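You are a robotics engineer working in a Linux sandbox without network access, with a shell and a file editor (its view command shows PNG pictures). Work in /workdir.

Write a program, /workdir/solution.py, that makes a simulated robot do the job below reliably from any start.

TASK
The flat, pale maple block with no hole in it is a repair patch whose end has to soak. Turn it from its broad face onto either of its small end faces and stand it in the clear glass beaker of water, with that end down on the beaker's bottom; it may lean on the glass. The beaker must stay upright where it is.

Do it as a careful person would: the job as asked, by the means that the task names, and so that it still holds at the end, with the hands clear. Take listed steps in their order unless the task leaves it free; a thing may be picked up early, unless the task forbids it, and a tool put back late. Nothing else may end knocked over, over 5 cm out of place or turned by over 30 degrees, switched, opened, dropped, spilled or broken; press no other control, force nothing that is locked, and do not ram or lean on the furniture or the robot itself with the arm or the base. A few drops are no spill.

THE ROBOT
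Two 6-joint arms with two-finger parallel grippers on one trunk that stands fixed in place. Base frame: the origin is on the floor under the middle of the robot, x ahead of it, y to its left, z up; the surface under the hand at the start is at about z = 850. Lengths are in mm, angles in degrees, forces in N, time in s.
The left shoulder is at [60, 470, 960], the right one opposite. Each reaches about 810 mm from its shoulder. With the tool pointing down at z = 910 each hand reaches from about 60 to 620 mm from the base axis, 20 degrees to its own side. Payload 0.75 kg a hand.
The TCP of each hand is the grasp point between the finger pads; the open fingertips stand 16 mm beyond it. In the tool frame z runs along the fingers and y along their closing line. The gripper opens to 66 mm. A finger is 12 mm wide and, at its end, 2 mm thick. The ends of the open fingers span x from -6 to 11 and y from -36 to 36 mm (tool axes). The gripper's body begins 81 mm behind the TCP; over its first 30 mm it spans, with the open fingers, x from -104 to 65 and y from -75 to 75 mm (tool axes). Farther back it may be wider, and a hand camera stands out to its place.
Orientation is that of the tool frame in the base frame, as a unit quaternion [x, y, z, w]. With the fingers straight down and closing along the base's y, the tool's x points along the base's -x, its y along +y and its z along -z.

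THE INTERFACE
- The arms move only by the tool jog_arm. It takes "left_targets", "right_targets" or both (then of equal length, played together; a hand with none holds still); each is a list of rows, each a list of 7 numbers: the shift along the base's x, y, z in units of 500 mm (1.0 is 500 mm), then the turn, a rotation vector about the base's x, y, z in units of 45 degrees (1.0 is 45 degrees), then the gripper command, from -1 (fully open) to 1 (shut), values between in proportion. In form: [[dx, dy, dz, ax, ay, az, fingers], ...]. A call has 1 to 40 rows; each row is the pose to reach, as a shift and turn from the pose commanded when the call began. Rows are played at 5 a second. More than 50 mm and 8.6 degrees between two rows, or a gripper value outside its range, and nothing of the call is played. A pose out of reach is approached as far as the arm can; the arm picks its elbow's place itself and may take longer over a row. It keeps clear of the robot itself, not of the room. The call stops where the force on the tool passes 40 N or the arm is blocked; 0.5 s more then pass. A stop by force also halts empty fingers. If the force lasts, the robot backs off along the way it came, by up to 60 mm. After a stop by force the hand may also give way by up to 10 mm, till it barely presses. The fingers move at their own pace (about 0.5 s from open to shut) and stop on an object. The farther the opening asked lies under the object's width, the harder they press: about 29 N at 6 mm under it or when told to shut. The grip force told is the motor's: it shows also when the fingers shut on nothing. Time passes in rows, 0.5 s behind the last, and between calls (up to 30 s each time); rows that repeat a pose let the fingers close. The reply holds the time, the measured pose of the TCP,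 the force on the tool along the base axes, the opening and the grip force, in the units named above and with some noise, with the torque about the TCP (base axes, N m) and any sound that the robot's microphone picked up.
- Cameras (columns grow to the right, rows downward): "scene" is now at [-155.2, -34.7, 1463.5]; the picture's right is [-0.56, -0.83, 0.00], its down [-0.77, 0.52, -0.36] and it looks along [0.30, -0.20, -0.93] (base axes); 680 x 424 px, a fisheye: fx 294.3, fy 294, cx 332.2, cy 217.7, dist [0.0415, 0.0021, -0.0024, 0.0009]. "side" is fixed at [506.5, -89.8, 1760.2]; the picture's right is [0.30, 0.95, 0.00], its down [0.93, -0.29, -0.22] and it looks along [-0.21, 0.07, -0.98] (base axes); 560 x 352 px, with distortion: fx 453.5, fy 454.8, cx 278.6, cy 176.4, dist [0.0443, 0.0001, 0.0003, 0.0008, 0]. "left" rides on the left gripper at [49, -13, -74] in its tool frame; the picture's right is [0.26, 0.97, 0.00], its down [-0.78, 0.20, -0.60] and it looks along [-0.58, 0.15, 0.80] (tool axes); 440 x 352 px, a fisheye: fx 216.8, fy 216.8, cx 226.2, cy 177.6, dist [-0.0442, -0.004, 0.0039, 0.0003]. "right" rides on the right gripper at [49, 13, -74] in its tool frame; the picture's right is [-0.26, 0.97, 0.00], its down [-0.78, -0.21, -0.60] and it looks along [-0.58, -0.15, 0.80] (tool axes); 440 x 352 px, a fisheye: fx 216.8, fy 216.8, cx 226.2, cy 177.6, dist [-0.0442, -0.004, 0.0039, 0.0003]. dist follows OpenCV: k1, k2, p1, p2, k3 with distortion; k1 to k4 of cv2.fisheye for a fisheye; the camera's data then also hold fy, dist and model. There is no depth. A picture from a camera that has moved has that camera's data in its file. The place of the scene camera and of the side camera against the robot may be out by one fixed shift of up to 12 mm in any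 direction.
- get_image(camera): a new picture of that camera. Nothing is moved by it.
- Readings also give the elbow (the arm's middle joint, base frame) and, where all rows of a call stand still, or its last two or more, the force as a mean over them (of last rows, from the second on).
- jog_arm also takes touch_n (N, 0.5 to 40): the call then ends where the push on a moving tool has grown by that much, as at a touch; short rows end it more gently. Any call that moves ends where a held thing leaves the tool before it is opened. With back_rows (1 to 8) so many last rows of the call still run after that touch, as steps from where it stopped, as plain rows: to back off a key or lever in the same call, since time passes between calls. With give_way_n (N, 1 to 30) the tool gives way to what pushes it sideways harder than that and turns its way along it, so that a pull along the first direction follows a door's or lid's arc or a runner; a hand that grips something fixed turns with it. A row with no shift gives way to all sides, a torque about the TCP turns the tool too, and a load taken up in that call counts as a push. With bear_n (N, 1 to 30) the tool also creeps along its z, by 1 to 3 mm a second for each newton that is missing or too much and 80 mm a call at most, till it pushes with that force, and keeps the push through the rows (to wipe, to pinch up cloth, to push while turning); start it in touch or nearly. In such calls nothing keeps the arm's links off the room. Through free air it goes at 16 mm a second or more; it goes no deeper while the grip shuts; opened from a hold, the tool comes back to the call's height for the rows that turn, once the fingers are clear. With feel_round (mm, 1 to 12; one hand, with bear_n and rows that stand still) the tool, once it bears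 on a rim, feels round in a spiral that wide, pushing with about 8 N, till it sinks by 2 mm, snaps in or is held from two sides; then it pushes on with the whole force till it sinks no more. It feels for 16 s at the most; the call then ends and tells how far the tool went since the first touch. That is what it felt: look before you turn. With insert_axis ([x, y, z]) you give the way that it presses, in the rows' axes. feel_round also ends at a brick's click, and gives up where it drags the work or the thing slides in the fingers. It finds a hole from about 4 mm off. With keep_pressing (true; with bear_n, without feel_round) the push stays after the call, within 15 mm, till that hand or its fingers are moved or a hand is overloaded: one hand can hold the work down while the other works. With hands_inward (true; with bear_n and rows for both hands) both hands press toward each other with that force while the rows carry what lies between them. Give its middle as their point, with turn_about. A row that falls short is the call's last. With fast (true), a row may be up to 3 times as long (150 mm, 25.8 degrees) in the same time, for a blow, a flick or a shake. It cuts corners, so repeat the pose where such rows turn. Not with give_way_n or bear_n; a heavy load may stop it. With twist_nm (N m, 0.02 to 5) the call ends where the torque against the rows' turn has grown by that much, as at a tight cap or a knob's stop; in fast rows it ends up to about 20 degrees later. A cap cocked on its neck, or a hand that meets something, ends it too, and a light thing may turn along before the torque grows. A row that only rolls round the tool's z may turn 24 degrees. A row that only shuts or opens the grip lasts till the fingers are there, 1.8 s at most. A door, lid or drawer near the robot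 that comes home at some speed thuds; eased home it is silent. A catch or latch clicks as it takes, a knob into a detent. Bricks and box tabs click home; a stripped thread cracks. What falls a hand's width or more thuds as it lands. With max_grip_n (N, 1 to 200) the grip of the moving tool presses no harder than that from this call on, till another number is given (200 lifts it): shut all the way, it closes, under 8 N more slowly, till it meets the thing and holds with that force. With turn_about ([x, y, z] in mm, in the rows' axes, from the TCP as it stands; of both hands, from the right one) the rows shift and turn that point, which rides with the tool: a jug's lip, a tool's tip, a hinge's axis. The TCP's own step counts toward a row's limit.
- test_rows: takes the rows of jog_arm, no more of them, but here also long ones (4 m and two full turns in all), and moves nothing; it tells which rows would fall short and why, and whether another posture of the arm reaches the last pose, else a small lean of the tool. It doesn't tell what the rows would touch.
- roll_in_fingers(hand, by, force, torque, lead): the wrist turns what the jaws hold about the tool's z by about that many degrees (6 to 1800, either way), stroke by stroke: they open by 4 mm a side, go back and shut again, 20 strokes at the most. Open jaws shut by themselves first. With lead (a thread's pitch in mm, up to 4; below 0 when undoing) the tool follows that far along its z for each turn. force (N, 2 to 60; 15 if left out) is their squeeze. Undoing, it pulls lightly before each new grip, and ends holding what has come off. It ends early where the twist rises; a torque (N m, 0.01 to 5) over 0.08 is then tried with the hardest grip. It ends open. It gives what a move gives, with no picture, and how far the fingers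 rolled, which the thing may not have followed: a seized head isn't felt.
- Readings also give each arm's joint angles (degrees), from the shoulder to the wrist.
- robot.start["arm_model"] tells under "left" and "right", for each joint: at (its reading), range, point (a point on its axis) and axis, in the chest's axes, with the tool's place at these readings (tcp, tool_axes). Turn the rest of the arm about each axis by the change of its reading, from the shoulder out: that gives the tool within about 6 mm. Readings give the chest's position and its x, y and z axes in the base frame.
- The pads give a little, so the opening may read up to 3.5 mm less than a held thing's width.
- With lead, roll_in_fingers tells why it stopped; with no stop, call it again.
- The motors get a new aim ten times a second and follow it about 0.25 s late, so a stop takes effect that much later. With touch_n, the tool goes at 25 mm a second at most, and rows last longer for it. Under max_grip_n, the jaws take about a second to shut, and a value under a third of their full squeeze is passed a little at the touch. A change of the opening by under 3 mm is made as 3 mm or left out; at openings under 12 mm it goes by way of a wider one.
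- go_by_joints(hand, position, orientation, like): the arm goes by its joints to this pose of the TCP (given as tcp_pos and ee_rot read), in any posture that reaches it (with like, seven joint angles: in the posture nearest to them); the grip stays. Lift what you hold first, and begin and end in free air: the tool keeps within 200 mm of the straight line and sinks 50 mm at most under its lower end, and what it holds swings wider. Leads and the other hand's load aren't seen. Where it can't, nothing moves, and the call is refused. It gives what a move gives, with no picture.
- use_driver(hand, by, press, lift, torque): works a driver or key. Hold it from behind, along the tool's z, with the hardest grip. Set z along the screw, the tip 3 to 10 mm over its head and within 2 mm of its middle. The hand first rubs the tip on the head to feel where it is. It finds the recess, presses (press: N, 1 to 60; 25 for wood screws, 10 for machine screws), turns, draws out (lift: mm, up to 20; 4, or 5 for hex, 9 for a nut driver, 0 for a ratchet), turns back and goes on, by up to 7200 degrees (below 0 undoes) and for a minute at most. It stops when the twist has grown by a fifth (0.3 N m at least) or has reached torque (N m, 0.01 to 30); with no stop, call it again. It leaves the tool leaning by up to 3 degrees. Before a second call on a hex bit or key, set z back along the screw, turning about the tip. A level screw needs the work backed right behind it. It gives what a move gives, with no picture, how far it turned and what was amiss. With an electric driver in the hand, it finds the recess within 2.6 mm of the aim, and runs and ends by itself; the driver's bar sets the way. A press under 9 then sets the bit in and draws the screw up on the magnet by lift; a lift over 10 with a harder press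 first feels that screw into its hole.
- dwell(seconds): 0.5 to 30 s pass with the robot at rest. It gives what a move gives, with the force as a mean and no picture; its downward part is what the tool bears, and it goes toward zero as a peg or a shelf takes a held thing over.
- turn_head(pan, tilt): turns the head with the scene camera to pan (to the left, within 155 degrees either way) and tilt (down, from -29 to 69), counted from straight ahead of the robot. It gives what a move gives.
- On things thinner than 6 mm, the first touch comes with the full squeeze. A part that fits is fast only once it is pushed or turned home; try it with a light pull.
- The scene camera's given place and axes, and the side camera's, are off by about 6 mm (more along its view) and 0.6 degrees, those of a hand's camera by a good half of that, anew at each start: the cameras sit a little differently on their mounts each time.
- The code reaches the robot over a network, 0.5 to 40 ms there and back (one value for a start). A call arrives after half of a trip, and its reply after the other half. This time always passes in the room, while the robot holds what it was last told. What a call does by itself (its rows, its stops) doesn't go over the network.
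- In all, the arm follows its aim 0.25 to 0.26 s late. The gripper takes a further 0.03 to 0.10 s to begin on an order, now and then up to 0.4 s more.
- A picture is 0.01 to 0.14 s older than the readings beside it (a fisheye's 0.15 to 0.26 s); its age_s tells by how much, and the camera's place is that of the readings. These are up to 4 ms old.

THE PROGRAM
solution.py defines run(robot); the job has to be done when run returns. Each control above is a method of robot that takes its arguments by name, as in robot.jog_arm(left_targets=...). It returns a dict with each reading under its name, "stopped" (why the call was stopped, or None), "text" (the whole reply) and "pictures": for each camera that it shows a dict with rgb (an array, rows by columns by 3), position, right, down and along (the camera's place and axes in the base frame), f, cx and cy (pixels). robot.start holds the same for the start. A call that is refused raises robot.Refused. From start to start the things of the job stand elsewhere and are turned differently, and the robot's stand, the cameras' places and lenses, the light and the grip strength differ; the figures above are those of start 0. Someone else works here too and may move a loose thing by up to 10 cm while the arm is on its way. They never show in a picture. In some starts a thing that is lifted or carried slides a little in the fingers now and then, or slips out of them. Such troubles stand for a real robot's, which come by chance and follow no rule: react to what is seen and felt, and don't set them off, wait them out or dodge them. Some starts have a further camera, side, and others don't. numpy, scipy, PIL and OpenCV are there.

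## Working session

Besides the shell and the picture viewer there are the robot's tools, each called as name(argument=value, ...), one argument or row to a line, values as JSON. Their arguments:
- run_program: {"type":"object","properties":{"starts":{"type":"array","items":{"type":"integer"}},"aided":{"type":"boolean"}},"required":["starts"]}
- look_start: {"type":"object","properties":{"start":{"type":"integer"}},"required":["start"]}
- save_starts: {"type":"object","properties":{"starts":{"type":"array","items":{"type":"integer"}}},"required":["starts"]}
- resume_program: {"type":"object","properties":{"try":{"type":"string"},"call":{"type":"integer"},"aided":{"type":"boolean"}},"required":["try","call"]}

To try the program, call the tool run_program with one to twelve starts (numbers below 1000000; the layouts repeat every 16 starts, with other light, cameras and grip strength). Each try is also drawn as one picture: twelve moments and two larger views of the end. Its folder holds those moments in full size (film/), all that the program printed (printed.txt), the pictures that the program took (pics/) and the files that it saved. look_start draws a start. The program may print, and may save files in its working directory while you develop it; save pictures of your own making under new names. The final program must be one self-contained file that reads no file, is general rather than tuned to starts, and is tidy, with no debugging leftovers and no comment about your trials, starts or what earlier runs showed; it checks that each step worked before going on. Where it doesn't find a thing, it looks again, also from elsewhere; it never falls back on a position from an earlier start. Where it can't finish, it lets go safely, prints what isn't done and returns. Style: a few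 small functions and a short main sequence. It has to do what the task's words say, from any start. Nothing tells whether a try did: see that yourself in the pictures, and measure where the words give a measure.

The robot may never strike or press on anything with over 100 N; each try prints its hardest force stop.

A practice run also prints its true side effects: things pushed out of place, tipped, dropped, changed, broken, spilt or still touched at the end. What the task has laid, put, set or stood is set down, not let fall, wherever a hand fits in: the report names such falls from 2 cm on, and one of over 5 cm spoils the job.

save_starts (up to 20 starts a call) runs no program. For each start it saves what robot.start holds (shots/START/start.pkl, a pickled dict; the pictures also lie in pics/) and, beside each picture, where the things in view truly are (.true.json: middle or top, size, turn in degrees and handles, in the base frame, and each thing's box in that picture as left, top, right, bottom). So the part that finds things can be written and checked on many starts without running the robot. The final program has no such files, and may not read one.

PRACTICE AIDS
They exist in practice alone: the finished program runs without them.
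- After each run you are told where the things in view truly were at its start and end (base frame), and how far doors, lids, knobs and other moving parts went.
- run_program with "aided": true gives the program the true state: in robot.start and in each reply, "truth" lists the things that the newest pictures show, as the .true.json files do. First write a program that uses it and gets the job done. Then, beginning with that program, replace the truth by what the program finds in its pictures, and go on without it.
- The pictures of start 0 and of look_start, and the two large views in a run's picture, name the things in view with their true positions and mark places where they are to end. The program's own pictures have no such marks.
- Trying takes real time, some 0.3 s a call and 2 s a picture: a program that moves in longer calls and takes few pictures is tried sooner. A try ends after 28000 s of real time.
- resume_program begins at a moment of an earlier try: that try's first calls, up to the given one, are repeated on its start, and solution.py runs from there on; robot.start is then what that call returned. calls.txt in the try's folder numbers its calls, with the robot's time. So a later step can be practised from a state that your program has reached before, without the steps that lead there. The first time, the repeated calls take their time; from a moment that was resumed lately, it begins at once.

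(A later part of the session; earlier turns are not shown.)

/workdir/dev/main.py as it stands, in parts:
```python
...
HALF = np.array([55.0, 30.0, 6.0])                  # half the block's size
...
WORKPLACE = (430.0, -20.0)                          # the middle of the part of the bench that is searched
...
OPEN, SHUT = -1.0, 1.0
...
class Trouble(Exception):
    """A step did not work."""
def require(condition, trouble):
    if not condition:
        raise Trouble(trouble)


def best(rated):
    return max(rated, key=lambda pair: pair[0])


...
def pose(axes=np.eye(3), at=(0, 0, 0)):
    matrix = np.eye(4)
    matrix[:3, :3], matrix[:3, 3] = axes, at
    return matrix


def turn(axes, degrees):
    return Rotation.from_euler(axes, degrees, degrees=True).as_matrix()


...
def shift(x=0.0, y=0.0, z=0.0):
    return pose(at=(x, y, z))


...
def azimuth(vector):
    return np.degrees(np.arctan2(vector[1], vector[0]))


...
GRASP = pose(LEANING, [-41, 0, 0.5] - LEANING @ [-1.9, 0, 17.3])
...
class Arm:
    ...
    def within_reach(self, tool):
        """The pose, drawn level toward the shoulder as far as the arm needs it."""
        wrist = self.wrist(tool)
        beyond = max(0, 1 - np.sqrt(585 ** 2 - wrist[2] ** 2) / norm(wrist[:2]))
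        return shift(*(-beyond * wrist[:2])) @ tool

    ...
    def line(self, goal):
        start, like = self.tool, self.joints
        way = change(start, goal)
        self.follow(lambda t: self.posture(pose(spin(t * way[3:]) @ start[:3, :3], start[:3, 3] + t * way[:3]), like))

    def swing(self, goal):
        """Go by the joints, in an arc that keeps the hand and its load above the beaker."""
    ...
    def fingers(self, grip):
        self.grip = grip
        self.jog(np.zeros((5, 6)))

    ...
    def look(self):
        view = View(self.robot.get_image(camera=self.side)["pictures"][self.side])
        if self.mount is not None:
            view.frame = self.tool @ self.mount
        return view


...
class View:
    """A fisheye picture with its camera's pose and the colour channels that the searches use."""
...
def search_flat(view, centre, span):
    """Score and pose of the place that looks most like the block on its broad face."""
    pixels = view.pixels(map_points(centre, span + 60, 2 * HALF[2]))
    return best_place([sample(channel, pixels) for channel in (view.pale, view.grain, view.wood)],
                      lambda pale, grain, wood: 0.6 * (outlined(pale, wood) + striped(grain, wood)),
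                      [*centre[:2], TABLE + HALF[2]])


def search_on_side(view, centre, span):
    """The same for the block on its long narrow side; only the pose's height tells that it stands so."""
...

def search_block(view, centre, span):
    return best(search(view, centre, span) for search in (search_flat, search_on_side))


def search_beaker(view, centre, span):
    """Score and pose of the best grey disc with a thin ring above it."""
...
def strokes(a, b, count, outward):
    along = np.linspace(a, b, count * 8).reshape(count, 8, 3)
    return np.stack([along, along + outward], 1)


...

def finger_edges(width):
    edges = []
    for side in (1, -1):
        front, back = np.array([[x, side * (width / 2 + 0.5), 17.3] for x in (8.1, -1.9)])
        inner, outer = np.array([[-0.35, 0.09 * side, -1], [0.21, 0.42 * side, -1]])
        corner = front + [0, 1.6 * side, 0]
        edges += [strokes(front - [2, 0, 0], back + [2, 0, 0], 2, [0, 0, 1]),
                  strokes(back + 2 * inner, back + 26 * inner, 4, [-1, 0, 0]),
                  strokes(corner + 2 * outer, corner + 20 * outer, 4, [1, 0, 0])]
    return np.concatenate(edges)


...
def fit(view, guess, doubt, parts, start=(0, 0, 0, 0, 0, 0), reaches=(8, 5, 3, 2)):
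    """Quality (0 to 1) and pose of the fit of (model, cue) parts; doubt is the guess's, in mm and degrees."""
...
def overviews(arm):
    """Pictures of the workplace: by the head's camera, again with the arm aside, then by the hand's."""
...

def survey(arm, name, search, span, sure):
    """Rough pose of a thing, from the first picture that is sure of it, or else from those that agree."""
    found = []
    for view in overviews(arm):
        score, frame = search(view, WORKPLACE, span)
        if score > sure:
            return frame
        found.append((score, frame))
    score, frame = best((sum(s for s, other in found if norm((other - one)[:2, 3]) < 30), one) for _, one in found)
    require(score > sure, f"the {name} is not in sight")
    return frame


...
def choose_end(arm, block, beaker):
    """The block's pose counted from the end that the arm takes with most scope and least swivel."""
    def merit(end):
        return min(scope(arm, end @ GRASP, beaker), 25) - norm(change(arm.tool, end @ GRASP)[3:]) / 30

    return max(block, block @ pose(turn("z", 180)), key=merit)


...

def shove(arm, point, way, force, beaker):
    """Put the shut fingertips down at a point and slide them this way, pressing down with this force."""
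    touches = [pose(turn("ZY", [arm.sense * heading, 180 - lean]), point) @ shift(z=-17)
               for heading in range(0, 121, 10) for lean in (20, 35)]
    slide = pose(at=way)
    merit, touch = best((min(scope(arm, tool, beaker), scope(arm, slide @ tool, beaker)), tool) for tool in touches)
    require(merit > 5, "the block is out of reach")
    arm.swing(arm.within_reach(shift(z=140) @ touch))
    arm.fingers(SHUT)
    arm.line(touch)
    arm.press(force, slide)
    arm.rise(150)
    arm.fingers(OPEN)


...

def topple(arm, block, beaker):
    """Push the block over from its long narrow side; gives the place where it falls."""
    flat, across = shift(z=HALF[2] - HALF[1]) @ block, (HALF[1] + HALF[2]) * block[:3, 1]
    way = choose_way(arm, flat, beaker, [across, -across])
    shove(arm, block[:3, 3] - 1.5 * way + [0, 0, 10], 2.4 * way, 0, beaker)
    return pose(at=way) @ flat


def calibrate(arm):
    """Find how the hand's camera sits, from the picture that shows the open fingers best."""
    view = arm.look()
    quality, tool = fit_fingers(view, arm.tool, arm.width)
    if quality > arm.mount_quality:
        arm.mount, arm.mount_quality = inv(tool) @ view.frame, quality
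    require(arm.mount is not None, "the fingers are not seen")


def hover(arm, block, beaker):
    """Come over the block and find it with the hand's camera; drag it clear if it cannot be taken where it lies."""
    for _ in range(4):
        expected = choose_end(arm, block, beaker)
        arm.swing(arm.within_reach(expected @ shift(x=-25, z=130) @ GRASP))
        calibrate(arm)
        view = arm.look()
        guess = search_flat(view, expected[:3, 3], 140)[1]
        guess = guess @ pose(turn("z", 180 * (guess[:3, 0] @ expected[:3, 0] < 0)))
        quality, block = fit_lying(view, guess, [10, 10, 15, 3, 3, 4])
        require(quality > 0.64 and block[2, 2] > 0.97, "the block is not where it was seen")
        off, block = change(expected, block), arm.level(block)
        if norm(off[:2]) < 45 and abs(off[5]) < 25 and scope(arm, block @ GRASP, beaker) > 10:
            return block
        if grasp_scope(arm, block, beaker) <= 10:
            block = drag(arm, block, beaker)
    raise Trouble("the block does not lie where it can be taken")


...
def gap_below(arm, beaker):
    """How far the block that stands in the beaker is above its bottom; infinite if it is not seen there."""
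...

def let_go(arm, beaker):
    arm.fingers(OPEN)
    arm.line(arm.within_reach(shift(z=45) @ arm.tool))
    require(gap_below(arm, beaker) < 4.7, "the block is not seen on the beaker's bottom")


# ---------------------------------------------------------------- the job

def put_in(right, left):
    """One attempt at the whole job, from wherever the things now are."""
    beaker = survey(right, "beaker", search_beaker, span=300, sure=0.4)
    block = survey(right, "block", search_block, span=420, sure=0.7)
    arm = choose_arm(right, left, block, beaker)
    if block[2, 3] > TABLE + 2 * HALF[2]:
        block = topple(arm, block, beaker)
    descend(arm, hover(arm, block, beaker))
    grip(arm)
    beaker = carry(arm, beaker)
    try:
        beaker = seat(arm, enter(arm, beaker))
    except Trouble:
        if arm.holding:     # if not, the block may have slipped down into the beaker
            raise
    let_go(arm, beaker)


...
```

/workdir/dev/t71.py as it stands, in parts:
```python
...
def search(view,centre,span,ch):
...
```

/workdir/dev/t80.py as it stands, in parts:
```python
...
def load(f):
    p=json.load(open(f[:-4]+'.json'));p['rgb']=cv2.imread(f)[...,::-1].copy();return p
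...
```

```bash
cd /workdir/dev; cat hook6.py; echo ------; cat hook7.py; echo ------; cat hook8.py; echo -----; cat devlog.py; echo -----; cat build.sh; echo ----; cat t82.py
```

```text
import pickle, traceback
DATA=[]
def shot(robot,pan,tilt):
    robot.turn_head(pan=pan,tilt=tilt); r=robot.get_image(camera='scene')
    DATA.append((r['pictures']['scene'],r['truth'],'scene')); return r['truth']
def thing(t,name):
    return next((x for x in t if name in x['name']),None)
def state(robot):
    t=shot(robot,0,50); b,k=thing(t,'maple'),thing(t,'beaker')
    print('block',b and (b['centre'],b['yaw'],b['tilt']),'beaker',k['centre'],k['tilt'])
    require(b is not None and b['centre'][2]>850,'lost')
    return b,shift(*k['centre'][:2],TABLE)
def pinch(xy,yaw,z,lean):
    return pose(turn('ZY',[yaw,180-lean]),[*xy,TABLE+z])
def set_on_edge(robot,arm):
    for _ in range(5):
        b,beaker=state(robot)
        if abs(b['centre'][2]-880)<2: return b,beaker
        require(b['centre'][2]<860,'on end')
        try:
            flat=pose(turn('z',b['yaw']),[*b['centre'][:2],856])
            descend(arm,hover(arm,flat,beaker)); grip(arm); arm.rise(170)
            spot=face_arm(arm,shift(430,-210,TABLE))
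            arm.swing(hanging(arm,spot,60)); check_hold(arm,arm.look())
            arm.line(hanging(arm,spot,15)); arm.line(hanging(arm,spot,-3)); arm.fingers(OPEN)
            arm.line(shift(z=45)@arm.tool); arm.park()
            b,beaker=state(robot)
            if abs(b['centre'][2]-905)>2: continue
            yaw=(azimuth(spot[:3,1])+90)%180-90; way=turn('z',yaw)[:,0]; xy=(np.array(b['centre'])-14*way)[:2]
            a=pinch(xy,yaw,72,65); g=pinch(xy+[30,0],yaw,44,-25); print('ease',arm.ease(a,g))
            arm.swing(shift(z=150)@a@shift(z=-60)); arm.line(a@shift(z=-60)); arm.line(a); arm.fingers(SHUT)
            arm.line(shift(z=90)@arm.tool); arm.line(shift(z=90)@g); arm.line(shift(z=15)@g); arm.line(shift(z=-3)@g); arm.fingers(OPEN)
        except Trouble as e: print('  ',e)
        withdraw(arm)
    raise Trouble('no edge')
def move_on_edge(arm,b,beaker,rng):
    yaw=max((b['yaw'],b['yaw']+180),key=lambda y:scope(arm,pinch(b['centre'][:2],y,48,15),beaker))
    a=pinch(b['centre'][:2],yaw,48,15)
    require(scope(arm,a,beaker)>5,'no scope')
    for _ in range(300):
        xy=rng.uniform([345,-330],[520,230]); g=pinch(xy,rng.uniform(-60,150),48,15)
        if scope(arm,g,beaker)>12 and norm(xy-beaker[:2,3])>110: break
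    arm.swing(arm.within_reach(shift(z=110)@a)); arm.line(a); arm.fingers(SHUT)
    arm.line(arm.within_reach(shift(z=110)@arm.tool)); arm.swing(arm.within_reach(shift(z=110)@g)); arm.line(shift(z=12)@g); arm.line(shift(z=-3)@g); arm.fingers(OPEN)
    arm.park()

class Later:
    def __init__(self,robot,reply): self.robot,self.start=robot,reply
    def __getattr__(self,k): return getattr(self.robot,k)
_main=run
def run(robot):
    rng=np.random.default_rng(int(abs(robot.start['right_tcp_pos'][0]*1000+robot.start['right_tcp_pos'][1]*10)))
    arms=[Arm(robot,'right'),Arm(robot,'left')]; arm=arms[0]
    try:
        for a in arms: a.park()
        b,beaker=set_on_edge(robot,arm)
        move_on_edge(arm,b,beaker,rng)
        state(robot)
    except Trouble as e: print(e); withdraw(arm)
    NOTES.append('======== main'); print('==== main')
    _main(Later(robot,robot.dwell(seconds=0.5)))
------

import pickle, traceback
DATA=[]
def shot(robot,pan,tilt):
    robot.turn_head(pan=pan,tilt=tilt); r=robot.get_image(camera='scene')
    DATA.append((r['pictures']['scene'],r['truth'],'scene')); return r['truth']
def thing(t,name):
    return next((x for x in t if name in x['name']),None)
def state(robot):
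    t=shot(robot,0,50); b,k=thing(t,'maple'),thing(t,'beaker')
    print('block',b and (b['centre'],b['yaw'],b['tilt']),'beaker',k['centre'],k['tilt'])
    require(b is not None and b['centre'][2]>850,'lost')
    return b,shift(*k['centre'][:2],TABLE)
def pinch(xy,yaw,z,lean):
    return pose(turn('ZY',[yaw,180-lean]),[*xy,TABLE+z])
def set_on_edge(robot,arm):
    for _ in range(5):
        b,beaker=state(robot)
        if abs(b['centre'][2]-880)<2: return b,beaker
        require(b['centre'][2]<860,'on end')
        try:
            flat=pose(turn('z',b['yaw']),[*b['centre'][:2],856])
            descend(arm,hover(arm,flat,beaker)); grip(arm); arm.rise(170)
            spot=face_arm(arm,shift(430,-210,TABLE))
            arm.swing(hanging(arm,spot,60)); check_hold(arm,arm.look())
            arm.line(hanging(arm,spot,15)); arm.line(hanging(arm,spot,-3)); arm.fingers(OPEN)
            arm.line(shift(z=45)@arm.tool); arm.park()
            b,beaker=state(robot)
            if abs(b['centre'][2]-905)>2: continue
            yaw=(azimuth(spot[:3,1])+90)%180-90; way=turn('z',yaw)[:,0]; xy=(np.array(b['centre'])-14*way)[:2]
            a=pinch(xy,yaw,72,65); g=pinch(xy+[30,0],yaw,44,-25); print('ease',arm.ease(a,g))
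            arm.swing(shift(z=150)@a@shift(z=-60)); arm.line(a@shift(z=-60)); arm.line(a); arm.fingers(SHUT)
            arm.line(shift(z=90)@arm.tool); arm.line(shift(z=90)@g); arm.line(shift(z=15)@g); arm.line(shift(z=-3)@g); arm.fingers(OPEN)
        except Trouble as e: print('  ',e)
        withdraw(arm)
    raise Trouble('no edge')
def move_on_edge(arm,b,beaker,rng):
    yaw=max((b['yaw'],b['yaw']+180),key=lambda y:scope(arm,pinch(b['centre'][:2],y,48,15),beaker))
    a=pinch(b['centre'][:2],yaw,48,15)
    require(scope(arm,a,beaker)>5,'no scope')
    for _ in range(300):
        xy=rng.uniform([290,-260],[520,230]); g=pinch(xy,rng.uniform(-60,150),48,15)
        if scope(arm,g,beaker)>12 and norm(xy-beaker[:2,3])>110: break
    arm.swing(arm.within_reach(shift(z=110)@a)); arm.line(a); arm.fingers(SHUT)
    arm.line(arm.within_reach(shift(z=110)@arm.tool)); arm.swing(arm.within_reach(shift(z=110)@g)); arm.line(shift(z=12)@g); arm.line(shift(z=-3)@g); arm.fingers(OPEN)
    arm.park()

class Later:
    def __init__(self,robot,reply): self.robot,self.start=robot,reply
    def __getattr__(self,k): return getattr(self.robot,k)
_main=run
def choose_arm(right,left,block,beaker):
    if grasp_scope(left,block,beaker)>10: right.park(); print('left'); return left
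    print('right'); return right
def run(robot):
    rng=np.random.default_rng(int(abs(robot.start['right_tcp_pos'][0]*1000+robot.start['right_tcp_pos'][1]*10)))
    arms=[Arm(robot,'right'),Arm(robot,'left')]; arm=arms[0]
    for _ in range(5):
        try:
            if _==0:
                arms[1].swing(pose(turn('y',180),[330,250,1150])); arm.park()
            b,beaker=state(robot); flat=pose(turn('z',b['yaw']),[*b['centre'][:2],856])
            if grasp_scope(arms[1],flat,beaker)>13: break
            arms[1].park()
            descend(arm,hover(arm,flat,beaker)); grip(arm); arm.rise(120)
            opts=[]
            for i in range(600):
                g=pose(turn('z',rng.uniform(0,130)),[rng.uniform(340,480),rng.uniform(-120,220),856])
                if norm((g-beaker)[:2,3])>115: opts.append((min(scope(arm,g@GRASP,beaker),grasp_scope(arms[1],g,beaker)),g))
            m,g=best(opts); print('lay',m.round(),g[:2,3].round()); g=g@GRASP
            arm.swing(arm.within_reach(shift(z=130)@g)); arm.line(shift(z=20)@g); arm.line(g); arm.fingers(OPEN); arm.park()
        except Trouble as e: print(e); withdraw(arm)
    arms[1].swing(pose(turn('y',180),[290,50,1130]))
    NOTES.append('======== main'); print('==== main')
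    _main(Later(robot,robot.dwell(seconds=0.5)))
------

import pickle, traceback
DATA=[]
def shot(robot,pan,tilt):
    robot.turn_head(pan=pan,tilt=tilt); r=robot.get_image(camera='scene')
    DATA.append((r['pictures']['scene'],r['truth'],'scene')); return r['truth']
def thing(t,name):
    return next((x for x in t if name in x['name']),None)
def state(robot):
    t=shot(robot,0,50); b,k=thing(t,'maple'),thing(t,'beaker')
    print('block',b and (b['centre'],b['yaw'],b['tilt']),'beaker',k['centre'],k['tilt'])
    require(b is not None and b['centre'][2]>850,'lost')
    return b,shift(*k['centre'][:2],TABLE)
def pinch(xy,yaw,z,lean):
    return pose(turn('ZY',[yaw,180-lean]),[*xy,TABLE+z])
def set_on_edge(robot,arm):
    for _ in range(5):
        b,beaker=state(robot)
        if abs(b['centre'][2]-880)<2: return b,beaker
        require(b['centre'][2]<860,'on end')
        try:
            flat=pose(turn('z',b['yaw']),[*b['centre'][:2],856])
            descend(arm,hover(arm,flat,beaker)); grip(arm); arm.rise(170)
            spot=face_arm(arm,shift(430,-210,TABLE))
            arm.swing(hanging(arm,spot,60)); check_hold(arm,arm.look())
            arm.line(hanging(arm,spot,15)); arm.line(hanging(arm,spot,-3)); arm.fingers(OPEN)
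            arm.line(shift(z=45)@arm.tool); arm.park()
            b,beaker=state(robot)
            if abs(b['centre'][2]-905)>2: continue
            yaw=(azimuth(spot[:3,1])+90)%180-90; way=turn('z',yaw)[:,0]; xy=(np.array(b['centre'])-14*way)[:2]
            a=pinch(xy,yaw,72,65); g=pinch(xy+[30,0],yaw,44,-25); print('ease',arm.ease(a,g))
            arm.swing(shift(z=150)@a@shift(z=-60)); arm.line(a@shift(z=-60)); arm.line(a); arm.fingers(SHUT)
            arm.line(shift(z=90)@arm.tool); arm.line(shift(z=90)@g); arm.line(shift(z=15)@g); arm.line(shift(z=-3)@g); arm.fingers(OPEN)
        except Trouble as e: print('  ',e)
        withdraw(arm)
    raise Trouble('no edge')
def move_on_edge(arm,b,beaker,rng):
    yaw=max((b['yaw'],b['yaw']+180),key=lambda y:scope(arm,pinch(b['centre'][:2],y,48,15),beaker))
    a=pinch(b['centre'][:2],yaw,48,15)
    require(scope(arm,a,beaker)>5,'no scope')
    for _ in range(300):
        xy=rng.uniform([345,-330],[520,230]); g=pinch(xy,rng.uniform(-60,150),48,15)
        if scope(arm,g,beaker)>12 and norm(xy-beaker[:2,3])>110: break
    arm.swing(arm.within_reach(shift(z=110)@a)); arm.line(a); arm.fingers(SHUT)
    arm.line(arm.within_reach(shift(z=110)@arm.tool)); arm.swing(arm.within_reach(shift(z=110)@g)); arm.line(shift(z=12)@g); arm.line(shift(z=-3)@g); arm.fingers(OPEN)
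    arm.park()

def close(robot,arm,xy,yaw,beaker,rng,tag):
    b=pose(turn('z',yaw+rng.uniform(-5,5)),[*(np.array(xy[:2])+rng.uniform(-15,15,2)),880])
    end=choose_end(arm,b,beaker)
    arm.swing(arm.within_reach(end@shift(x=-40,z=140)@GRASP))
    if arm.mount is None: calibrate(arm)
    r=robot.get_image(camera=arm.side);v=View(r['pictures'][arm.side])
    DATA.append((v.picture,r['truth'],tag,arm.tool@arm.mount,end))
def run(robot):
    rng=np.random.default_rng(int(abs(robot.start['right_tcp_pos'][0]*1000+robot.start['right_tcp_pos'][1]*10)))
    arms=[Arm(robot,'right'),Arm(robot,'left')]; arm=arms[0]
    try:
        for a in arms: calibrate(a); a.park()
        b,beaker=state(robot)
        close(robot,arm,b['centre'],b['yaw'],beaker,rng,'flat')
        close(robot,arm,beaker[:3,3]+[20,0,0],rng.choice([0,90]),beaker,rng,'beaker'); arm.park()
        b,beaker=set_on_edge(robot,arm)
        for n in range(4):
            close(robot,arm,b['centre'],b['yaw'],beaker,rng,'side')
            if n==3: break
            try: move_on_edge(arm,b,beaker,rng)
            except Trouble as e: print('  ',e); withdraw(arm)
            b,beaker=state(robot)
            require(abs(b['centre'][2]-880)<2,'fell')
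        block=topple(arm,pose(turn('z',b['yaw']),b['centre']),beaker)
        descend(arm,hover(arm,block,beaker));grip(arm);beaker=seat(arm,enter(arm,carry(arm,beaker)));arm.fingers(OPEN)
        for h in (22,23,25):
            arm.line(arm.within_reach(shift(z=h)@arm.tool));print('gap',round(gap_below(arm,beaker),1))
        arm.rise(200)
        for yaw in (0,90): close(robot,arm,beaker[:3,3]+[20,0,0],yaw,beaker,rng,'inside')
        arm.park()
    except Trouble as e: print(e)
    except Exception: print(traceback.format_exc()[-700:])
    pickle.dump(DATA,open('data.pkl','wb'))
-----


# ---- development logging
import pickle, traceback, sys as _sys
np.set_printoptions(precision=1, suppress=True, linewidth=170)
LOG=[]; NOTES=[]
def fmt(a):
    if isinstance(a,np.ndarray) and a.shape==(4,4): return str(np.r_[a[:3,3],Rotation.from_matrix(a[:3,:3]).as_euler('xyz',degrees=True)])
    if isinstance(a,(float,np.floating)): return f'{a:.2f}'
    return str(a)
def note(*a):
    NOTES.append(' '.join(fmt(x) for x in a)); LOG.append(('note',[str(x) if isinstance(x,Exception) else x for x in a]))
ARM=[]
def _wrap(name,after):
    f=globals()[name]
    def g(*a,**k):
        r=f(*a,**k)
        if ARM: after(_sys._getframe(1),ARM[0],r,*a)
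        return r
    globals()[name]=g
def _lying(fr,arm,r,*a):
    if fr.f_code.co_name=='hover': note('hover',0,r[0],r[1])
    else: note('pick',fr.f_locals['heights'][0],r[0],change(fr.f_locals['goal'],inv(r[1])@arm.tool))
def _beaker(fr,arm,r,*a):
    n=fr.f_code.co_name;q,K=r;b=inv(K)@arm.block
    if n=='<genexpr>': return
    if n=='carry': note('peek',0,q,K)
    else: note({'watch':'insert','seat':'lower','gap_below':'rim'}.get(n,n),q,place(b,[55,0,0]),b[:2,0]*57.3,K[:2,2]*57.3,place(K,[0,0,94]),arm.reply[arm.side+'_force'])
_wrap('search_flat',lambda fr,arm,r,*a:note('search_flat',r[0],r[1][:2,3]))
_wrap('search_on_side',lambda fr,arm,r,*a:note('search_on_side',r[0],r[1][:2,3],azimuth(r[1][:3,0])))
_wrap('choose_arm',lambda fr,arm,r,*a:note('arm',r.side))
_wrap('topple',lambda fr,arm,r,*a:note('toppled',r[:2,3]))
_wrap('drag',lambda fr,arm,r,*a:note('dragged',r[:2,3]))
_wrap('search_beaker',lambda fr,arm,r,*a:note('search_beaker',r[0],r[1][:2,3]))
_wrap('fit_fingers',lambda fr,arm,r,*a:note('fingers',r[0],change(np.eye(4),inv(arm.tool)@r[1])))
_wrap('fit_lying',_lying);_wrap('fit_beaker',_beaker)
_wrap('fit_held',lambda fr,arm,r,*a:note('held',r[0],change(np.eye(4),GRASP@inv(arm.tool)@r[1])))
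_wrap('fit_standing',lambda fr,arm,r,*a:note('standing',r[0]))
_wrap('gap_below',lambda fr,arm,r,*a:note('gap',r))
_wrap('trim',lambda fr,arm,r,*a:note('step'))
_look=Arm.look
def look(self):
    v=_look(self); LOG.append(('look',v.picture,v.frame,self.tool,self.width)); NOTES.append(f'  [look {sum(l[0]=="look" for l in LOG)-1} t={self.reply["clock"]} w={self.width}]'); return v
Arm.look=look
_jog=Arm.jog
def jog(self,*a,**k):
    ARM[:]=[self]
    _jog(self,*a,**k); LOG.append(('jog',self.side,{k:v for k,v in self.reply.items() if k!='pictures'}))
    if self.reply['stopped']: NOTES.append('STOP '+self.reply['text'])
Arm.jog=jog
_init=Arm.__init__
def init(self,robot,side):
    _init(self,robot,side)
    if side=='right' and hasattr(robot,'jog_arm'): ARM[:]=[self]
Arm.__init__=init
_tinit=Trouble.__init__
def tinit(self,*a):
    Exception.__init__(self,*a)
    if ARM: note('trouble',str(a[0]),ARM[0].reply['clock'],ARM[0].tool[:3,3])
Trouble.__init__=tinit
_run=run
def run(robot):
    try: _run(robot)
    except Exception: NOTES.append(traceback.format_exc()); print(NOTES[-1][-500:])
    finally:
        pickle.dump(LOG,open('log.pkl','wb')); open('notes.txt','w').write('\n'.join(NOTES)+'\n')
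-----
cd /workdir/dev && cat main.py devlog.py > ../solution.py && python3 -m py_compile ../solution.py && echo built
----
import glob,pickle
from main import *
np.set_printoptions(precision=2,suppress=True,linewidth=170)
D=[]
for f in sorted(glob.glob('../runs/047_*/data.pkl')):
    D+=[(f.split('/')[2][-3:],*d) for d in pickle.load(open(f,'rb')) if len(d)==5]
SIDE=np.concatenate([strokes([-52,6*s,30],[52,6*s,30],6,[0,s,0]) for s in (-1,1)]+[strokes([-55,6*s,-27],[-55,6*s,27],3,[0,s,0]) for s in (-1,1)]+[strokes([55*s,-5,30],[55*s,5,30],2,[s,0,0]) for s in (-1,1)]+[strokes([-55,-5,-30],[-55,5,-30],2,[-1,0,0])])
def draw(v,F,model,im,sc,col):
    for p in v.pixels(place(F,model[:,0].reshape(-1,3)))[::2]: cv2.circle(im,tuple(int((x+0.5)*sc) for x in p),0,col,-1)
if __name__=='__main__':
  T=[];Q={}
  for n,pic,t,tag,frame,end in D:
    v=View(pic);v.frame=frame
    s,g=search_on_side(v,end[:3,3],50);g=g@pose(turn('z',180*(g[:3,0]@end[:3,0]<0)))
    q0,b=fit(v,g,[10,10,10,2,2,4],[(SIDE,any_edge)])
    q,b=fit_widely(v,g,[10,10,10,2,2,4],[(SIDE,any_edge)],[(x,y,0,0,0,0) for x in (-8,0,8) for y in (-3,3)])
    tr=[x for x in t if 'maple' in x['name']]
    e=((b[:3,3]-tr[0]['centre'])@b[:3,:3],(azimuth(b[:3,0])-tr[0]['yaw']+90)%180-90) if tr and tag=='side' else ''
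    print(n,tag,round(s,2),round(q0,2),round(q,2),e);Q.setdefault(tag,[]).append((s,q0,q))
    im=pic['rgb'][...,::-1].copy();draw(v,b,SIDE,im,1,(0,0,255));c=v.pixels(end[None,:3,3])[0]
    im=cv2.getRectSubPix(im,(160,160),tuple(map(float,c.round())));cv2.putText(im,f'{s:.2f} {q:.2f}',(2,12),0,0.45,(0,255,0),1);T.append((tag!='side',q if tag=='side' else -q,im))
  for k,x in Q.items(): print(k,np.percentile(x,[0,10,50,90,100],axis=0).T)
  T=[t[2] for t in sorted(T,key=lambda t:t[:2])][:56]
  cv2.imwrite('../v/close.png',np.vstack([np.hstack(T[i:i+8]) for i in range(0,56,8)]))
```

```bash
cd /workdir; ls runs | tail -30; grep -h "^standing" runs/*/notes.txt | awk '{print $2}' | sort -n | awk '{a[NR]=$1} END{print NR; for(i=1;i<=30;i++) printf "%s ", a[i]; print ""}'; grep -l "not seen on the beaker" runs/*/notes.txt runs/*/printed.txt
```

```text
043_start318
043_start319
043_start320
043_start321
044_start2019
045_start2019
046_start322
046_start323
046_start324
046_start325
046_start326
046_start327
046_start328
046_start329
046_start330
046_start331
046_start332
046_start333
047_start334
047_start335
047_start336
047_start337
047_start338
047_start339
047_start340
047_start341
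047_start342
047_start343
047_start344
047_start347
212
0.67 0.68 0.69 0.69 0.69 0.69 0.70 0.70 0.70 0.71 0.71 0.72 0.74 0.74 0.74 0.74 0.74 0.74 0.74 0.75 0.75 0.75 0.75 0.76 0.76 0.76 0.76 0.76 0.76 0.76 
runs/046_start331/notes.txt
runs/016_start17/printed.txt
runs/046_start331/printed.txt
```

```bash
cd /workdir/dev && cp main.py main_v11.py && python3 - <<'E'
s=open('main.py').read()
def rep(a,b):
    global s
    assert s.count(a)==1,(a,s.count(a))
    s=s.replace(a,b)
rep('''def search_block(view, centre, span):
    return best(search(view, centre, span) for search in (search_flat, search_on_side))


''','')
rep('''def survey(arm, name, search, span, sure):
    """Rough pose of a thing, from the first picture that is sure of it, or else from those that agree."""
    found = []
    for view in overviews(arm):
        score, frame = search(view, WORKPLACE, span)
        if score > sure:
            return frame
        found.append((score, frame))
    score, frame = best((sum(s for s, other in found if norm((other - one)[:2, 3]) < 30), one) for _, one in found)
    require(score > sure, f"the {name} is not in sight")
    return frame
''','''def survey(arm, name, searches, span, sure):
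    """Rough pose of a thing, from the first picture that is sure of it, or else from those that agree."""
    def support(frame):
        return sum(score for score, other in found if norm((other - frame)[:3, 3] / [30, 30, 10]) < 1)

    found = []
    for view in overviews(arm):
        found += [search(view, WORKPLACE, span) for search in searches]
        if best(found)[0] > sure:
            return best(found)[1]
    score, frame = best((support(frame), frame) for _, frame in found)
    require(score > sure, f"the {name} is not in sight")
    return frame
''')
rep('''search_beaker, span=300''','''[search_beaker], span=300''')
rep('''search_block, span=420''','''[search_flat, search_on_side], span=420''')
rep('''def finger_edges(width):''','''def side_edges():
    """The top and the near end of the block as it stands on its long narrow side."""
    long, high, thick = HALF
    edges = [strokes([-long, 1 - thick, -high], [-long, thick - 1, -high], 2, [-1, 0, 0])]
    for side in (1, -1):
        edges += [strokes([3 - long, side * thick, high], [long - 3, side * thick, high], 6, [0, side, 0]),
                  strokes([-long, side * thick, 3 - high], [-long, side * thick, high - 3], 3, [0, side, 0]),
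                  strokes([side * long, 1 - thick, high], [side * long, thick - 1, high], 2, [side, 0, 0])]
    return np.concatenate(edges)


def finger_edges(width):''')
rep('''def topple(arm, block, beaker):
    """Push the block over from its long narrow side; gives the place where it falls."""
    flat,''','''def topple(arm, block, beaker):
    """Push the block over from its long narrow side; gives the place where it falls."""
    expected = choose_end(arm, block, beaker)
    view, block = look_from(arm, expected @ shift(x=-40, z=140), search_on_side, expected, 50)
    quality, _ = fit(view, block, [10, 10, 10, 2, 2, 4], [(side_edges(), any_edge)])
    require(quality > 0.62, "the block is not where it was seen")
    flat,''')
old_cal=s[s.index('def calibrate(arm):'):s.index('def hover(')]
s=s.replace(old_cal,'')
rep('''def shove(arm, point''',old_cal+'''def look_from(arm, viewpoint, search, expected, span):
    """Hold the hand as if to take a block at the viewpoint; gives its picture and the block's rough pose in it."""
    arm.swing(arm.within_reach(viewpoint @ GRASP))
    calibrate(arm)
    view = arm.look()
    guess = search(view, expected[:3, 3], span)[1]
    return view, guess @ pose(turn("z", 180 * (guess[:3, 0] @ expected[:3, 0] < 0)))


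def shove(arm, point''')
rep('''        arm.swing(arm.within_reach(expected @ shift(x=-25, z=130) @ GRASP))
        calibrate(arm)
        view = arm.look()
        guess = search_flat(view, expected[:3, 3], 140)[1]
        guess = guess @ pose(turn("z", 180 * (guess[:3, 0] @ expected[:3, 0] < 0)))
''','''        view, guess = look_from(arm, expected @ shift(x=-25, z=130), search_flat, expected, 140)
''')
rep('''def let_go(arm, beaker):
    arm.fingers(OPEN)
    arm.line(arm.within_reach(shift(z=45) @ arm.tool))
    require(gap_below(arm, beaker) < 4.7, "the block is not seen on the beaker's bottom")
''','''def let_go(arm, beaker):
    """Open the fingers and see that the block stays on the bottom, looking again from higher up if need be."""
    arm.fingers(OPEN)
    for rise in 25, 20, 25:
        arm.line(arm.within_reach(shift(z=rise) @ arm.tool))
        if gap_below(arm, beaker) < 4.7:
            return
    raise Trouble("the block is not seen on the beaker's bottom")
''')
open('main.py','w').write(s)
E
awk 'length>120{print FILENAME": "FNR}' main.py; python3 -m pyflakes main.py 2>/dev/null; python3 -c "import main"; 
cat > t83.py <<'E'
import glob,pickle
from main import *
np.set_printoptions(precision=2,suppress=True,linewidth=170)
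D=[]
for f in sorted(glob.glob('../runs/047_*/data.pkl')):
    D+=[(f.split('/')[2][-3:],*d) for d in pickle.load(open(f,'rb')) if len(d)==5]
Q={};E=[]
for n,pic,t,tag,frame,end in D:
    v=View(pic);v.frame=frame
    s,g=search_on_side(v,end[:3,3],50);g=g@pose(turn('z',180*(g[:3,0]@end[:3,0]<0)))
    q,b=fit(v,g,[10,10,10,2,2,4],[(side_edges(),any_edge)])
    tr=[x for x in t if 'maple' in x['name']]
    Q.setdefault(tag,[]).append(q)
    if tr and tag=='side':
        E.append([*((g[:3,3]-tr[0]['centre'])@g[:3,:3])[:2],(azimuth(g[:3,0])-tr[0]['yaw']+90)%180-90,*((b[:3,3]-tr[0]['centre'])@b[:3,:3])[:2],(azimuth(b[:3,0])-tr[0]['yaw']+90)%180-90,q])
for k,x in Q.items(): print(k,np.sort(x))
print(np.array(E))
E
python3 t83.py
```

```text
flat [0.25 0.34 0.35 0.35 0.37 0.38 0.38 0.38 0.38 0.44 0.45 0.52]
beaker [0.23 0.24 0.27 0.28 0.32 0.33 0.36 0.37 0.38 0.4  0.42 0.47]
side [0.27 0.54 0.63 0.66 0.69 0.69 0.71 0.72 0.73 0.73 0.73 0.73 0.73 0.74 0.74 0.74 0.75 0.75 0.75 0.76 0.76 0.76 0.76 0.76 0.76 0.77 0.77 0.78 0.78 0.78 0.8  0.8  0.8
 0.8  0.81 0.82 0.82 0.82 0.83 0.83 0.84 0.85 0.86 0.86]
inside [0.29 0.3  0.32 0.35 0.36 0.37 0.38 0.4  0.41 0.43 0.43 0.44 0.45 0.46 0.47 0.48 0.5  0.51 0.52 0.56]
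[[  3.96   3.18   2.     7.9    6.63   0.25   0.8 ]
 [ -3.03   6.36   1.     3.82  10.17   1.13   0.76]
 [ -1.55  -8.23   0.    -1.34  -6.85  -2.11   0.63]
 [ -8.2   -4.54  -4.    -0.37  -4.74  -1.58   0.82]
 [ -2.64   0.15   5.    -2.78   0.13  -0.18   0.73]
 [  1.23   4.12   2.    -5.24   2.74   0.37   0.76]
 [ -5.08   3.2    4.     1.29  -1.95   0.56   0.74]
 [ -0.59   2.33   6.     3.25   1.21   0.67   0.78]
 [  9.04   3.12   3.    13.09   1.39  -2.81   0.66]
 [  4.83   5.63  -2.     5.29   5.5   -2.54   0.71]
 [-18.12  -8.13   2.   -10.89  -8.44  -1.03   0.69]
 [-16.54  -6.26   3.   -10.61  -8.24  -0.67   0.73]
 [ -9.25   4.63  -1.    -4.84   7.25  -0.7    0.83]
 [-11.48   1.39   3.    -7.92   3.24  -0.16   0.74]
 [  0.49   3.68   0.     5.04   7.15  -0.32   0.73]
 [-14.34   5.81   1.    -7.61   1.77  -0.93   0.77]
 [ -1.88  -6.88   7.     3.54 -10.83   0.83   0.73]
 [ -3.56   9.07   4.     1.67   5.78   1.77   0.84]
 [ -0.83  -3.25   4.     7.16  -7.79   1.01   0.75]
 [ -0.46   8.26   4.     0.29   5.79   2.33   0.76]
 [ -3.11 -10.26   2.     1.87  -9.43   1.2    0.72]
 [  2.6   -4.44   4.     6.27  -7.15   0.61   0.75]
 [  5.31  -9.73   2.     8.51  -8.15   0.31   0.81]
 [ -8.41  -0.04   2.    -4.28   3.82   1.69   0.78]
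 [ -2.85   1.35   2.     1.66   4.18   2.01   0.8 ]
 [ -0.68   0.1    0.     2.95   0.62   1.72   0.78]
 [ -4.5   -3.94   1.     2.13  -3.5   -0.47   0.74]
 [ -2.06  -3.85  -6.     5.11  -2.95   0.34   0.76]
 [  0.96   0.14  -2.     1.23  -0.65  -5.77   0.73]
 [ -9.42   4.79  -6.   -10.51   2.61  -6.15   0.86]
 [ -3.46  -5.56  -3.     1.14  -6.51  -6.93   0.86]
 [ -2.86  -2.53  -5.     3.5   -3.3   -7.24   0.85]
 [-48.96  11.33  12.   -43.87  11.24   8.06   0.27]
 [ -5.5   -5.89   7.     0.95  -8.34   1.86   0.76]
 [ -6.15  -5.96   8.     2.55  -9.     2.62   0.76]
 [-14.6   -4.7   -4.    -7.43  -2.75   2.64   0.8 ]
 [  5.48  -7.75   8.     7.98 -11.65   2.23   0.77]
 [-11.81  -0.75   0.    -5.93   4.71   3.18   0.8 ]
 [-15.33  -0.74   0.    -5.99   3.54   3.68   0.82]
 [-14.16 -12.21  -9.   -12.84  -6.15   0.11   0.54]
 [ -8.14  -4.03   5.    -0.33  -7.19  -0.03   0.75]
 [-11.11  -1.78   2.    -4.71  -0.1   -0.5    0.83]
 [-11.45  -2.13   1.    -3.74   0.04   0.52   0.82]
 [ -2.85  -2.12   0.    -5.3   -7.2    0.25   0.69]]
```

```bash
cd /workdir/dev && cat main.py devlog.py hook6.py > ../solution.py && python3 -m py_compile ../solution.py
```

```text
(no output)
```

run_program(
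  starts=[326,331,348,349,350,351,352,353,354,355,356,357],
  aided=true,
)

```text
start 326: the program ran to its end; ended at 293 s after 123 calls; force stops 0; side effects: none; picture: runs/048_start326/film.png
truly, at the start (base frame, mm): maple repair patch middle [530.0, -62.0, 856.0], turned 30.0 degrees; lab beaker middle [349.0, -8.0, 897.0], turned 21.0 degrees
truly, at the end (base frame, mm): maple repair patch middle [352.0, -7.0, 909.0], turned -162.0 degrees; lab beaker middle [349.0, -8.0, 897.0], turned 21.0 degrees
block ([530.0, -62.0, 856.0], 30.0, 0) beaker [349.0, -8.0, 897.0] 0
block ([446.0, -212.0, 905.0], -3.0, 90) beaker [349.0, -8.0, 897.0] 0
ease 25.49182027890207
block ([448.0, -210.0, 880.0], -178.0, 90) beaker [349.0, -8.0, 897.0] 0
block ([483.0, -207.0, 880.0], -90.0, 90) beaker [349.0, -8.0, 897.0] 0
==== main
The block stands in the beaker.

start 331: the program ran to its end; ended at 293 s after 124 calls; force stops 0; side effects: none; picture: runs/048_start331/film.png
truly, at the start (base frame, mm): maple repair patch middle [291.0, -203.0, 856.0], turned -55.0 degrees; lab beaker middle [391.0, 49.0, 897.0], turned 92.0 degrees
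truly, at the end (base frame, mm): maple repair patch middle [392.0, 52.0, 909.0], turned 88.0 degrees; lab beaker middle [392.0, 50.0, 897.0], turned 88.0 degrees
block ([291.0, -203.0, 856.0], -55.0, 0) beaker [391.0, 49.0, 897.0] 0
block ([427.0, -213.0, 905.0], -96.0, 90) beaker [391.0, 49.0, 897.0] 0
ease 29.26433698247868
block ([425.0, -209.0, 880.0], 175.0, 90) beaker [391.0, 49.0, 897.0] 0
block ([357.0, -229.0, 880.0], 157.0, 90) beaker [391.0, 49.0, 897.0] 0
==== main
The block stands in the beaker.

start 348: the program ran to its end; ended at 307 s after 125 calls; force stops 0; side effects: none; picture: runs/048_start348/film.png
truly, at the start (base frame, mm): maple repair patch middle [353.0, -69.0, 856.0], turned 174.0 degrees; lab beaker middle [493.0, 127.0, 897.0], turned 28.0 degrees
truly, at the end (base frame, mm): maple repair patch middle [495.0, 130.0, 909.0], turned 28.0 degrees; lab beaker middle [493.0, 128.0, 897.0], turned 33.0 degrees
block ([353.0, -69.0, 856.0], 174.0, 0) beaker [493.0, 127.0, 897.0] 0
block ([430.0, -217.0, 905.0], -97.0, 90) beaker [493.0, 127.0, 897.0] 0
ease 29.003009732701187
block ([432.0, -211.0, 880.0], -5.0, 90) beaker [493.0, 127.0, 897.0] 0
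block ([380.0, -91.0, 880.0], 108.0, 90) beaker [493.0, 127.0, 897.0] 0
==== main
The block stands in the beaker.

start 349: the program ran to its end; ended at 261 s after 115 calls; force stops 0; side effects: none; picture: runs/048_start349/film.png
truly, at the start (base frame, mm): maple repair patch middle [354.0, -193.0, 856.0], turned 21.0 degrees; lab beaker middle [365.0, 7.0, 897.0], turned 166.0 degrees
truly, at the end (base frame, mm): maple repair patch middle [364.0, 6.0, 909.0], turned -30.0 degrees; lab beaker middle [365.0, 6.0, 897.0], turned 168.0 degrees
block ([354.0, -193.0, 856.0], 21.0, 0) beaker [365.0, 7.0, 897.0] 0
block ([438.0, -211.0, 905.0], -7.0, 90) beaker [365.0, 7.0, 897.0] 0
ease 27.136563865341273
block ([441.0, -210.0, 880.0], 174.0, 90) beaker [365.0, 7.0, 897.0] 0
block ([422.0, -308.0, 880.0], -134.0, 90) beaker [365.0, 7.0, 897.0] 0
==== main
The block stands in the beaker.

start 350: the program ran to its end; ended at 419 s after 181 calls; force stops 0; side effects: none; picture: runs/048_start350/film.png
truly, at the start (base frame, mm): maple repair patch middle [370.0, -193.0, 856.0], turned 166.0 degrees; lab beaker middle [382.0, 64.0, 897.0], turned 19.0 degrees
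truly, at the end (base frame, mm): maple repair patch middle [385.0, 64.0, 909.0], turned 17.0 degrees; lab beaker middle [382.0, 64.0, 897.0], turned 20.0 degrees
block ([370.0, -193.0, 856.0], 166.0, 0) beaker [382.0, 64.0, 897.0] 0
block ([442.0, -209.0, 905.0], 83.0, 90) beaker [382.0, 64.0, 897.0] 0
ease 26.04585380431928
block ([455.0, -175.0, 856.0], -9.0, 0) beaker [382.0, 64.0, 897.0] 0
   stopped in row 9 (right hand): the held thing left the tool; the commanded pose is now the measured one
block ([414.0, -158.0, 856.0], -21.0, 0) beaker [382.0, 64.0, 897.0] 0
block ([439.0, -208.0, 905.0], -93.0, 90) beaker [382.0, 64.0, 897.0] 0
ease 26.596415540940754
block ([439.0, -206.0, 880.0], 175.0, 90) beaker [382.0, 64.0, 897.0] 0
block ([414.0, -248.0, 880.0], 161.0, 90) beaker [382.0, 64.0, 897.0] 0
==== main
The block stands in the beaker.

start 351: the program ran to its end; ended at 445 s after 198 calls; force stops 0; side effects: none; picture: runs/048_start351/film.png
truly, at the start (base frame, mm): maple repair patch middle [266.0, -105.0, 856.0], turned -105.0 degrees; lab beaker middle [372.0, 132.0, 897.0], turned -122.0 degrees
truly, at the end (base frame, mm): maple repair patch middle [371.0, 127.0, 909.0], turned 85.0 degrees; lab beaker middle [372.0, 129.0, 897.0], turned -128.0 degrees
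block ([266.0, -105.0, 856.0], -105.0, 0) beaker [372.0, 132.0, 897.0] 0
block ([413.0, -210.0, 905.0], -19.0, 90) beaker [372.0, 132.0, 897.0] 0
ease 31.99010807453996
   stopped in row 9 (right hand): the held thing left the tool; the commanded pose is now the measured one
block ([474.0, -237.0, 856.0], 54.0, 0) beaker [372.0, 132.0, 897.0] 0
   stopped in row 6 (right hand): the held thing left the tool; the commanded pose is now the measured one
block ([475.0, -236.0, 856.0], 54.0, 0) beaker [372.0, 132.0, 897.0] 0
block ([474.0, -223.0, 856.0], 166.0, 0) beaker [372.0, 132.0, 897.0] 0
block ([474.0, -223.0, 856.0], 166.0, 0) beaker [372.0, 132.0, 897.0] 0
   stopped in row 7 (right hand): the held thing left the tool; the commanded pose is now the measured one
block ([473.0, -222.0, 856.0], 166.0, 0) beaker [372.0, 132.0, 897.0] 0
block ([440.0, -218.0, 905.0], 81.0, 90) beaker [372.0, 132.0, 897.0] 0
ease 27.260045017928093
no edge
==== main
The block stands in the beaker.

start 352: the program ran to its end; ended at 277 s after 112 calls; force stops 0; side effects: none; picture: runs/048_start352/film.png
truly, at the start (base frame, mm): maple repair patch middle [368.0, -114.0, 856.0], turned -30.0 degrees; lab beaker middle [530.0, -28.0, 897.0], turned 76.0 degrees
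truly, at the end (base frame, mm): maple repair patch middle [530.0, -26.0, 909.0], turned -151.0 degrees; lab beaker middle [530.0, -28.0, 897.0], turned 78.0 degrees
block ([368.0, -114.0, 856.0], -30.0, 0) beaker [530.0, -28.0, 897.0] 0
block ([433.0, -210.0, 905.0], -96.0, 90) beaker [530.0, -28.0, 897.0] 0
ease 27.99583494511714
block ([434.0, -208.0, 880.0], 174.0, 90) beaker [530.0, -28.0, 897.0] 0
block ([409.0, -43.0, 880.0], -91.0, 90) beaker [530.0, -28.0, 897.0] 0
==== main
The block stands in the beaker.

start 353: the program ran to its end; ended at 286 s after 115 calls; force stops 0; side effects: none; picture: runs/048_start353/film.png
truly, at the start (base frame, mm): maple repair patch middle [395.0, -110.0, 856.0], turned 84.0 degrees; lab beaker middle [376.0, 80.0, 897.0], turned 74.0 degrees
truly, at the end (base frame, mm): maple repair patch middle [377.0, 85.0, 909.0], turned -111.0 degrees; lab beaker middle [375.0, 83.0, 897.0], turned 68.0 degrees
block ([395.0, -110.0, 856.0], 84.0, 0) beaker [376.0, 80.0, 897.0] 0
block ([432.0, -195.0, 905.0], -102.0, 90) beaker [376.0, 80.0, 897.0] 0
ease 26.813927596508577
block ([461.0, -213.0, 880.0], -103.0, 90) beaker [376.0, 80.0, 897.0] 0
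block ([389.0, -65.0, 880.0], -100.0, 90) beaker [376.0, 80.0, 897.0] 0
==== main
The block stands in the beaker.

start 354: the program ran to its end; ended at 327 s after 146 calls; force stops 0; side effects: none; picture: runs/048_start354/film.png
truly, at the start (base frame, mm): maple repair patch middle [323.0, -94.0, 856.0], turned 178.0 degrees; lab beaker middle [425.0, 91.0, 897.0], turned 70.0 degrees
truly, at the end (base frame, mm): maple repair patch middle [423.0, 97.0, 909.0], turned 78.0 degrees; lab beaker middle [423.0, 94.0, 897.0], turned 78.0 degrees
block ([323.0, -94.0, 856.0], 178.0, 0) beaker [425.0, 91.0, 897.0] 0
   stopped in row 6 (right hand): the held thing left the tool; the commanded pose is now the measured one
block ([322.0, -93.0, 856.0], 179.0, 0) beaker [425.0, 91.0, 897.0] 0
block ([428.0, -206.0, 905.0], 88.0, 90) beaker [425.0, 91.0, 897.0] 0
ease 28.616695219151012
block ([411.0, -207.0, 880.0], -3.0, 90) beaker [425.0, 91.0, 897.0] 0
block ([458.0, -171.0, 880.0], 10.0, 90) beaker [425.0, 91.0, 897.0] 0
==== main
The block stands in the beaker.

start 355: the program ran to its end; ended at 298 s after 138 calls; force stops 0; side effects: none; picture: runs/048_start355/film.png
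truly, at the start (base frame, mm): maple repair patch middle [414.0, -118.0, 856.0], turned -42.0 degrees; lab beaker middle [446.0, 165.0, 897.0], turned -77.0 degrees
truly, at the end (base frame, mm): maple repair patch middle [448.0, 162.0, 909.0], turned 96.0 degrees; lab beaker middle [447.0, 163.0, 897.0], turned -86.0 degrees
block ([414.0, -118.0, 856.0], -42.0, 0) beaker [446.0, 165.0, 897.0] 0
   the block has moved
block ([364.0, -139.0, 856.0], -41.0, 0) beaker [446.0, 165.0, 897.0] 0
   stopped in row 7 (right hand): the held thing left the tool; the commanded pose is now the measured one
block ([362.0, -134.0, 856.0], -41.0, 0) beaker [446.0, 165.0, 897.0] 0
block ([427.0, -215.0, 905.0], 83.0, 90) beaker [446.0, 165.0, 897.0] 0
ease 29.393364380848695
block ([430.0, -210.0, 880.0], 173.0, 90) beaker [446.0, 165.0, 897.0] 0
stopped in row 8 (right hand): the held thing left the tool; the commanded pose is now the measured one
==== main
The block stands in the beaker.

start 356: the program ran to its end; ended at 352 s after 164 calls; force stops 0; side effects: none; picture: runs/048_start356/film.png
truly, at the start (base frame, mm): maple repair patch middle [433.0, -62.0, 856.0], turned -157.0 degrees; lab beaker middle [308.0, 73.0, 897.0], turned 177.0 degrees
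truly, at the end (base frame, mm): maple repair patch middle [307.0, 72.0, 909.0], turned -86.0 degrees; lab beaker middle [309.0, 73.0, 897.0], turned 175.0 degrees
block ([433.0, -62.0, 856.0], -157.0, 0) beaker [308.0, 73.0, 897.0] 0
block ([429.0, -216.0, 905.0], -97.0, 90) beaker [308.0, 73.0, 897.0] 0
ease 29.112480721231336
block ([435.0, -211.0, 880.0], -7.0, 90) beaker [308.0, 73.0, 897.0] 0
block ([379.0, -168.0, 880.0], 80.0, 90) beaker [308.0, 73.0, 897.0] 0
==== main
Trouble: stopped in row 9 (right hand): the held thing left the tool; the commanded pose is now the measured one.
Trouble: stopped in row 9 (right hand): the held thing left the tool; the commanded pose is now the measured one.
The block stands in the beaker.

start 357: the program ran to its end; ended at 265 s after 114 calls; force stops 0; side effects: none; picture: runs/048_start357/film.png
truly, at the start (base frame, mm): maple repair patch middle [384.0, -139.0, 856.0], turned 120.0 degrees; lab beaker middle [450.0, 106.0, 897.0], turned -141.0 degrees
truly, at the end (base frame, mm): maple repair patch middle [450.0, 108.0, 909.0], turned -136.0 degrees; lab beaker middle [451.0, 108.0, 897.0], turned -142.0 degrees
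block ([384.0, -139.0, 856.0], 120.0, 0) beaker [450.0, 106.0, 897.0] 0
block ([427.0, -210.0, 905.0], -6.0, 90) beaker [450.0, 106.0, 897.0] 0
ease 29.066419120380345
block ([423.0, -209.0, 880.0], -5.0, 90) beaker [450.0, 106.0, 897.0] 0
block ([350.0, -173.0, 880.0], 35.0, 90) beaker [450.0, 106.0, 897.0] 0
==== main
The block stands in the beaker.
```

```bash
cd /workdir/dev && cat main.py devlog.py hook7.py > ../solution.py && python3 -m py_compile ../solution.py; grep -h "^gap\|^standing" ../runs/048_*/notes.txt | paste -sd' ' | fold -w 200
```

```text
standing 0.77 gap -0.83 standing 0.80 gap 0.54 standing 0.88 gap 1.93 standing 0.82 gap 7.69 standing 0.76 gap -0.23 standing 0.83 gap -1.62 standing 0.79 gap -0.45 standing 0.88 gap -2.05 standing 0.
91 gap -2.03 standing 0.92 gap 1.71 standing 0.85 gap 6.80 standing 0.80 gap 0.47 standing 0.94 gap -1.87 standing 0.87 gap -0.31 standing 0.87 gap 1.16 standing 0.84 gap 0.04 standing 0.81 gap 3.57 s
tanding 0.80 gap 3.48 standing 0.66 gap 3.21 standing 0.85 gap -1.44 standing 0.83 gap -0.59 standing 0.89 gap 0.02 standing 0.71 gap 2.39 standing 0.87 gap -1.18 standing 0.90 gap 0.24 standing 0.85 
gap -1.56 standing 0.77 gap -0.71
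```

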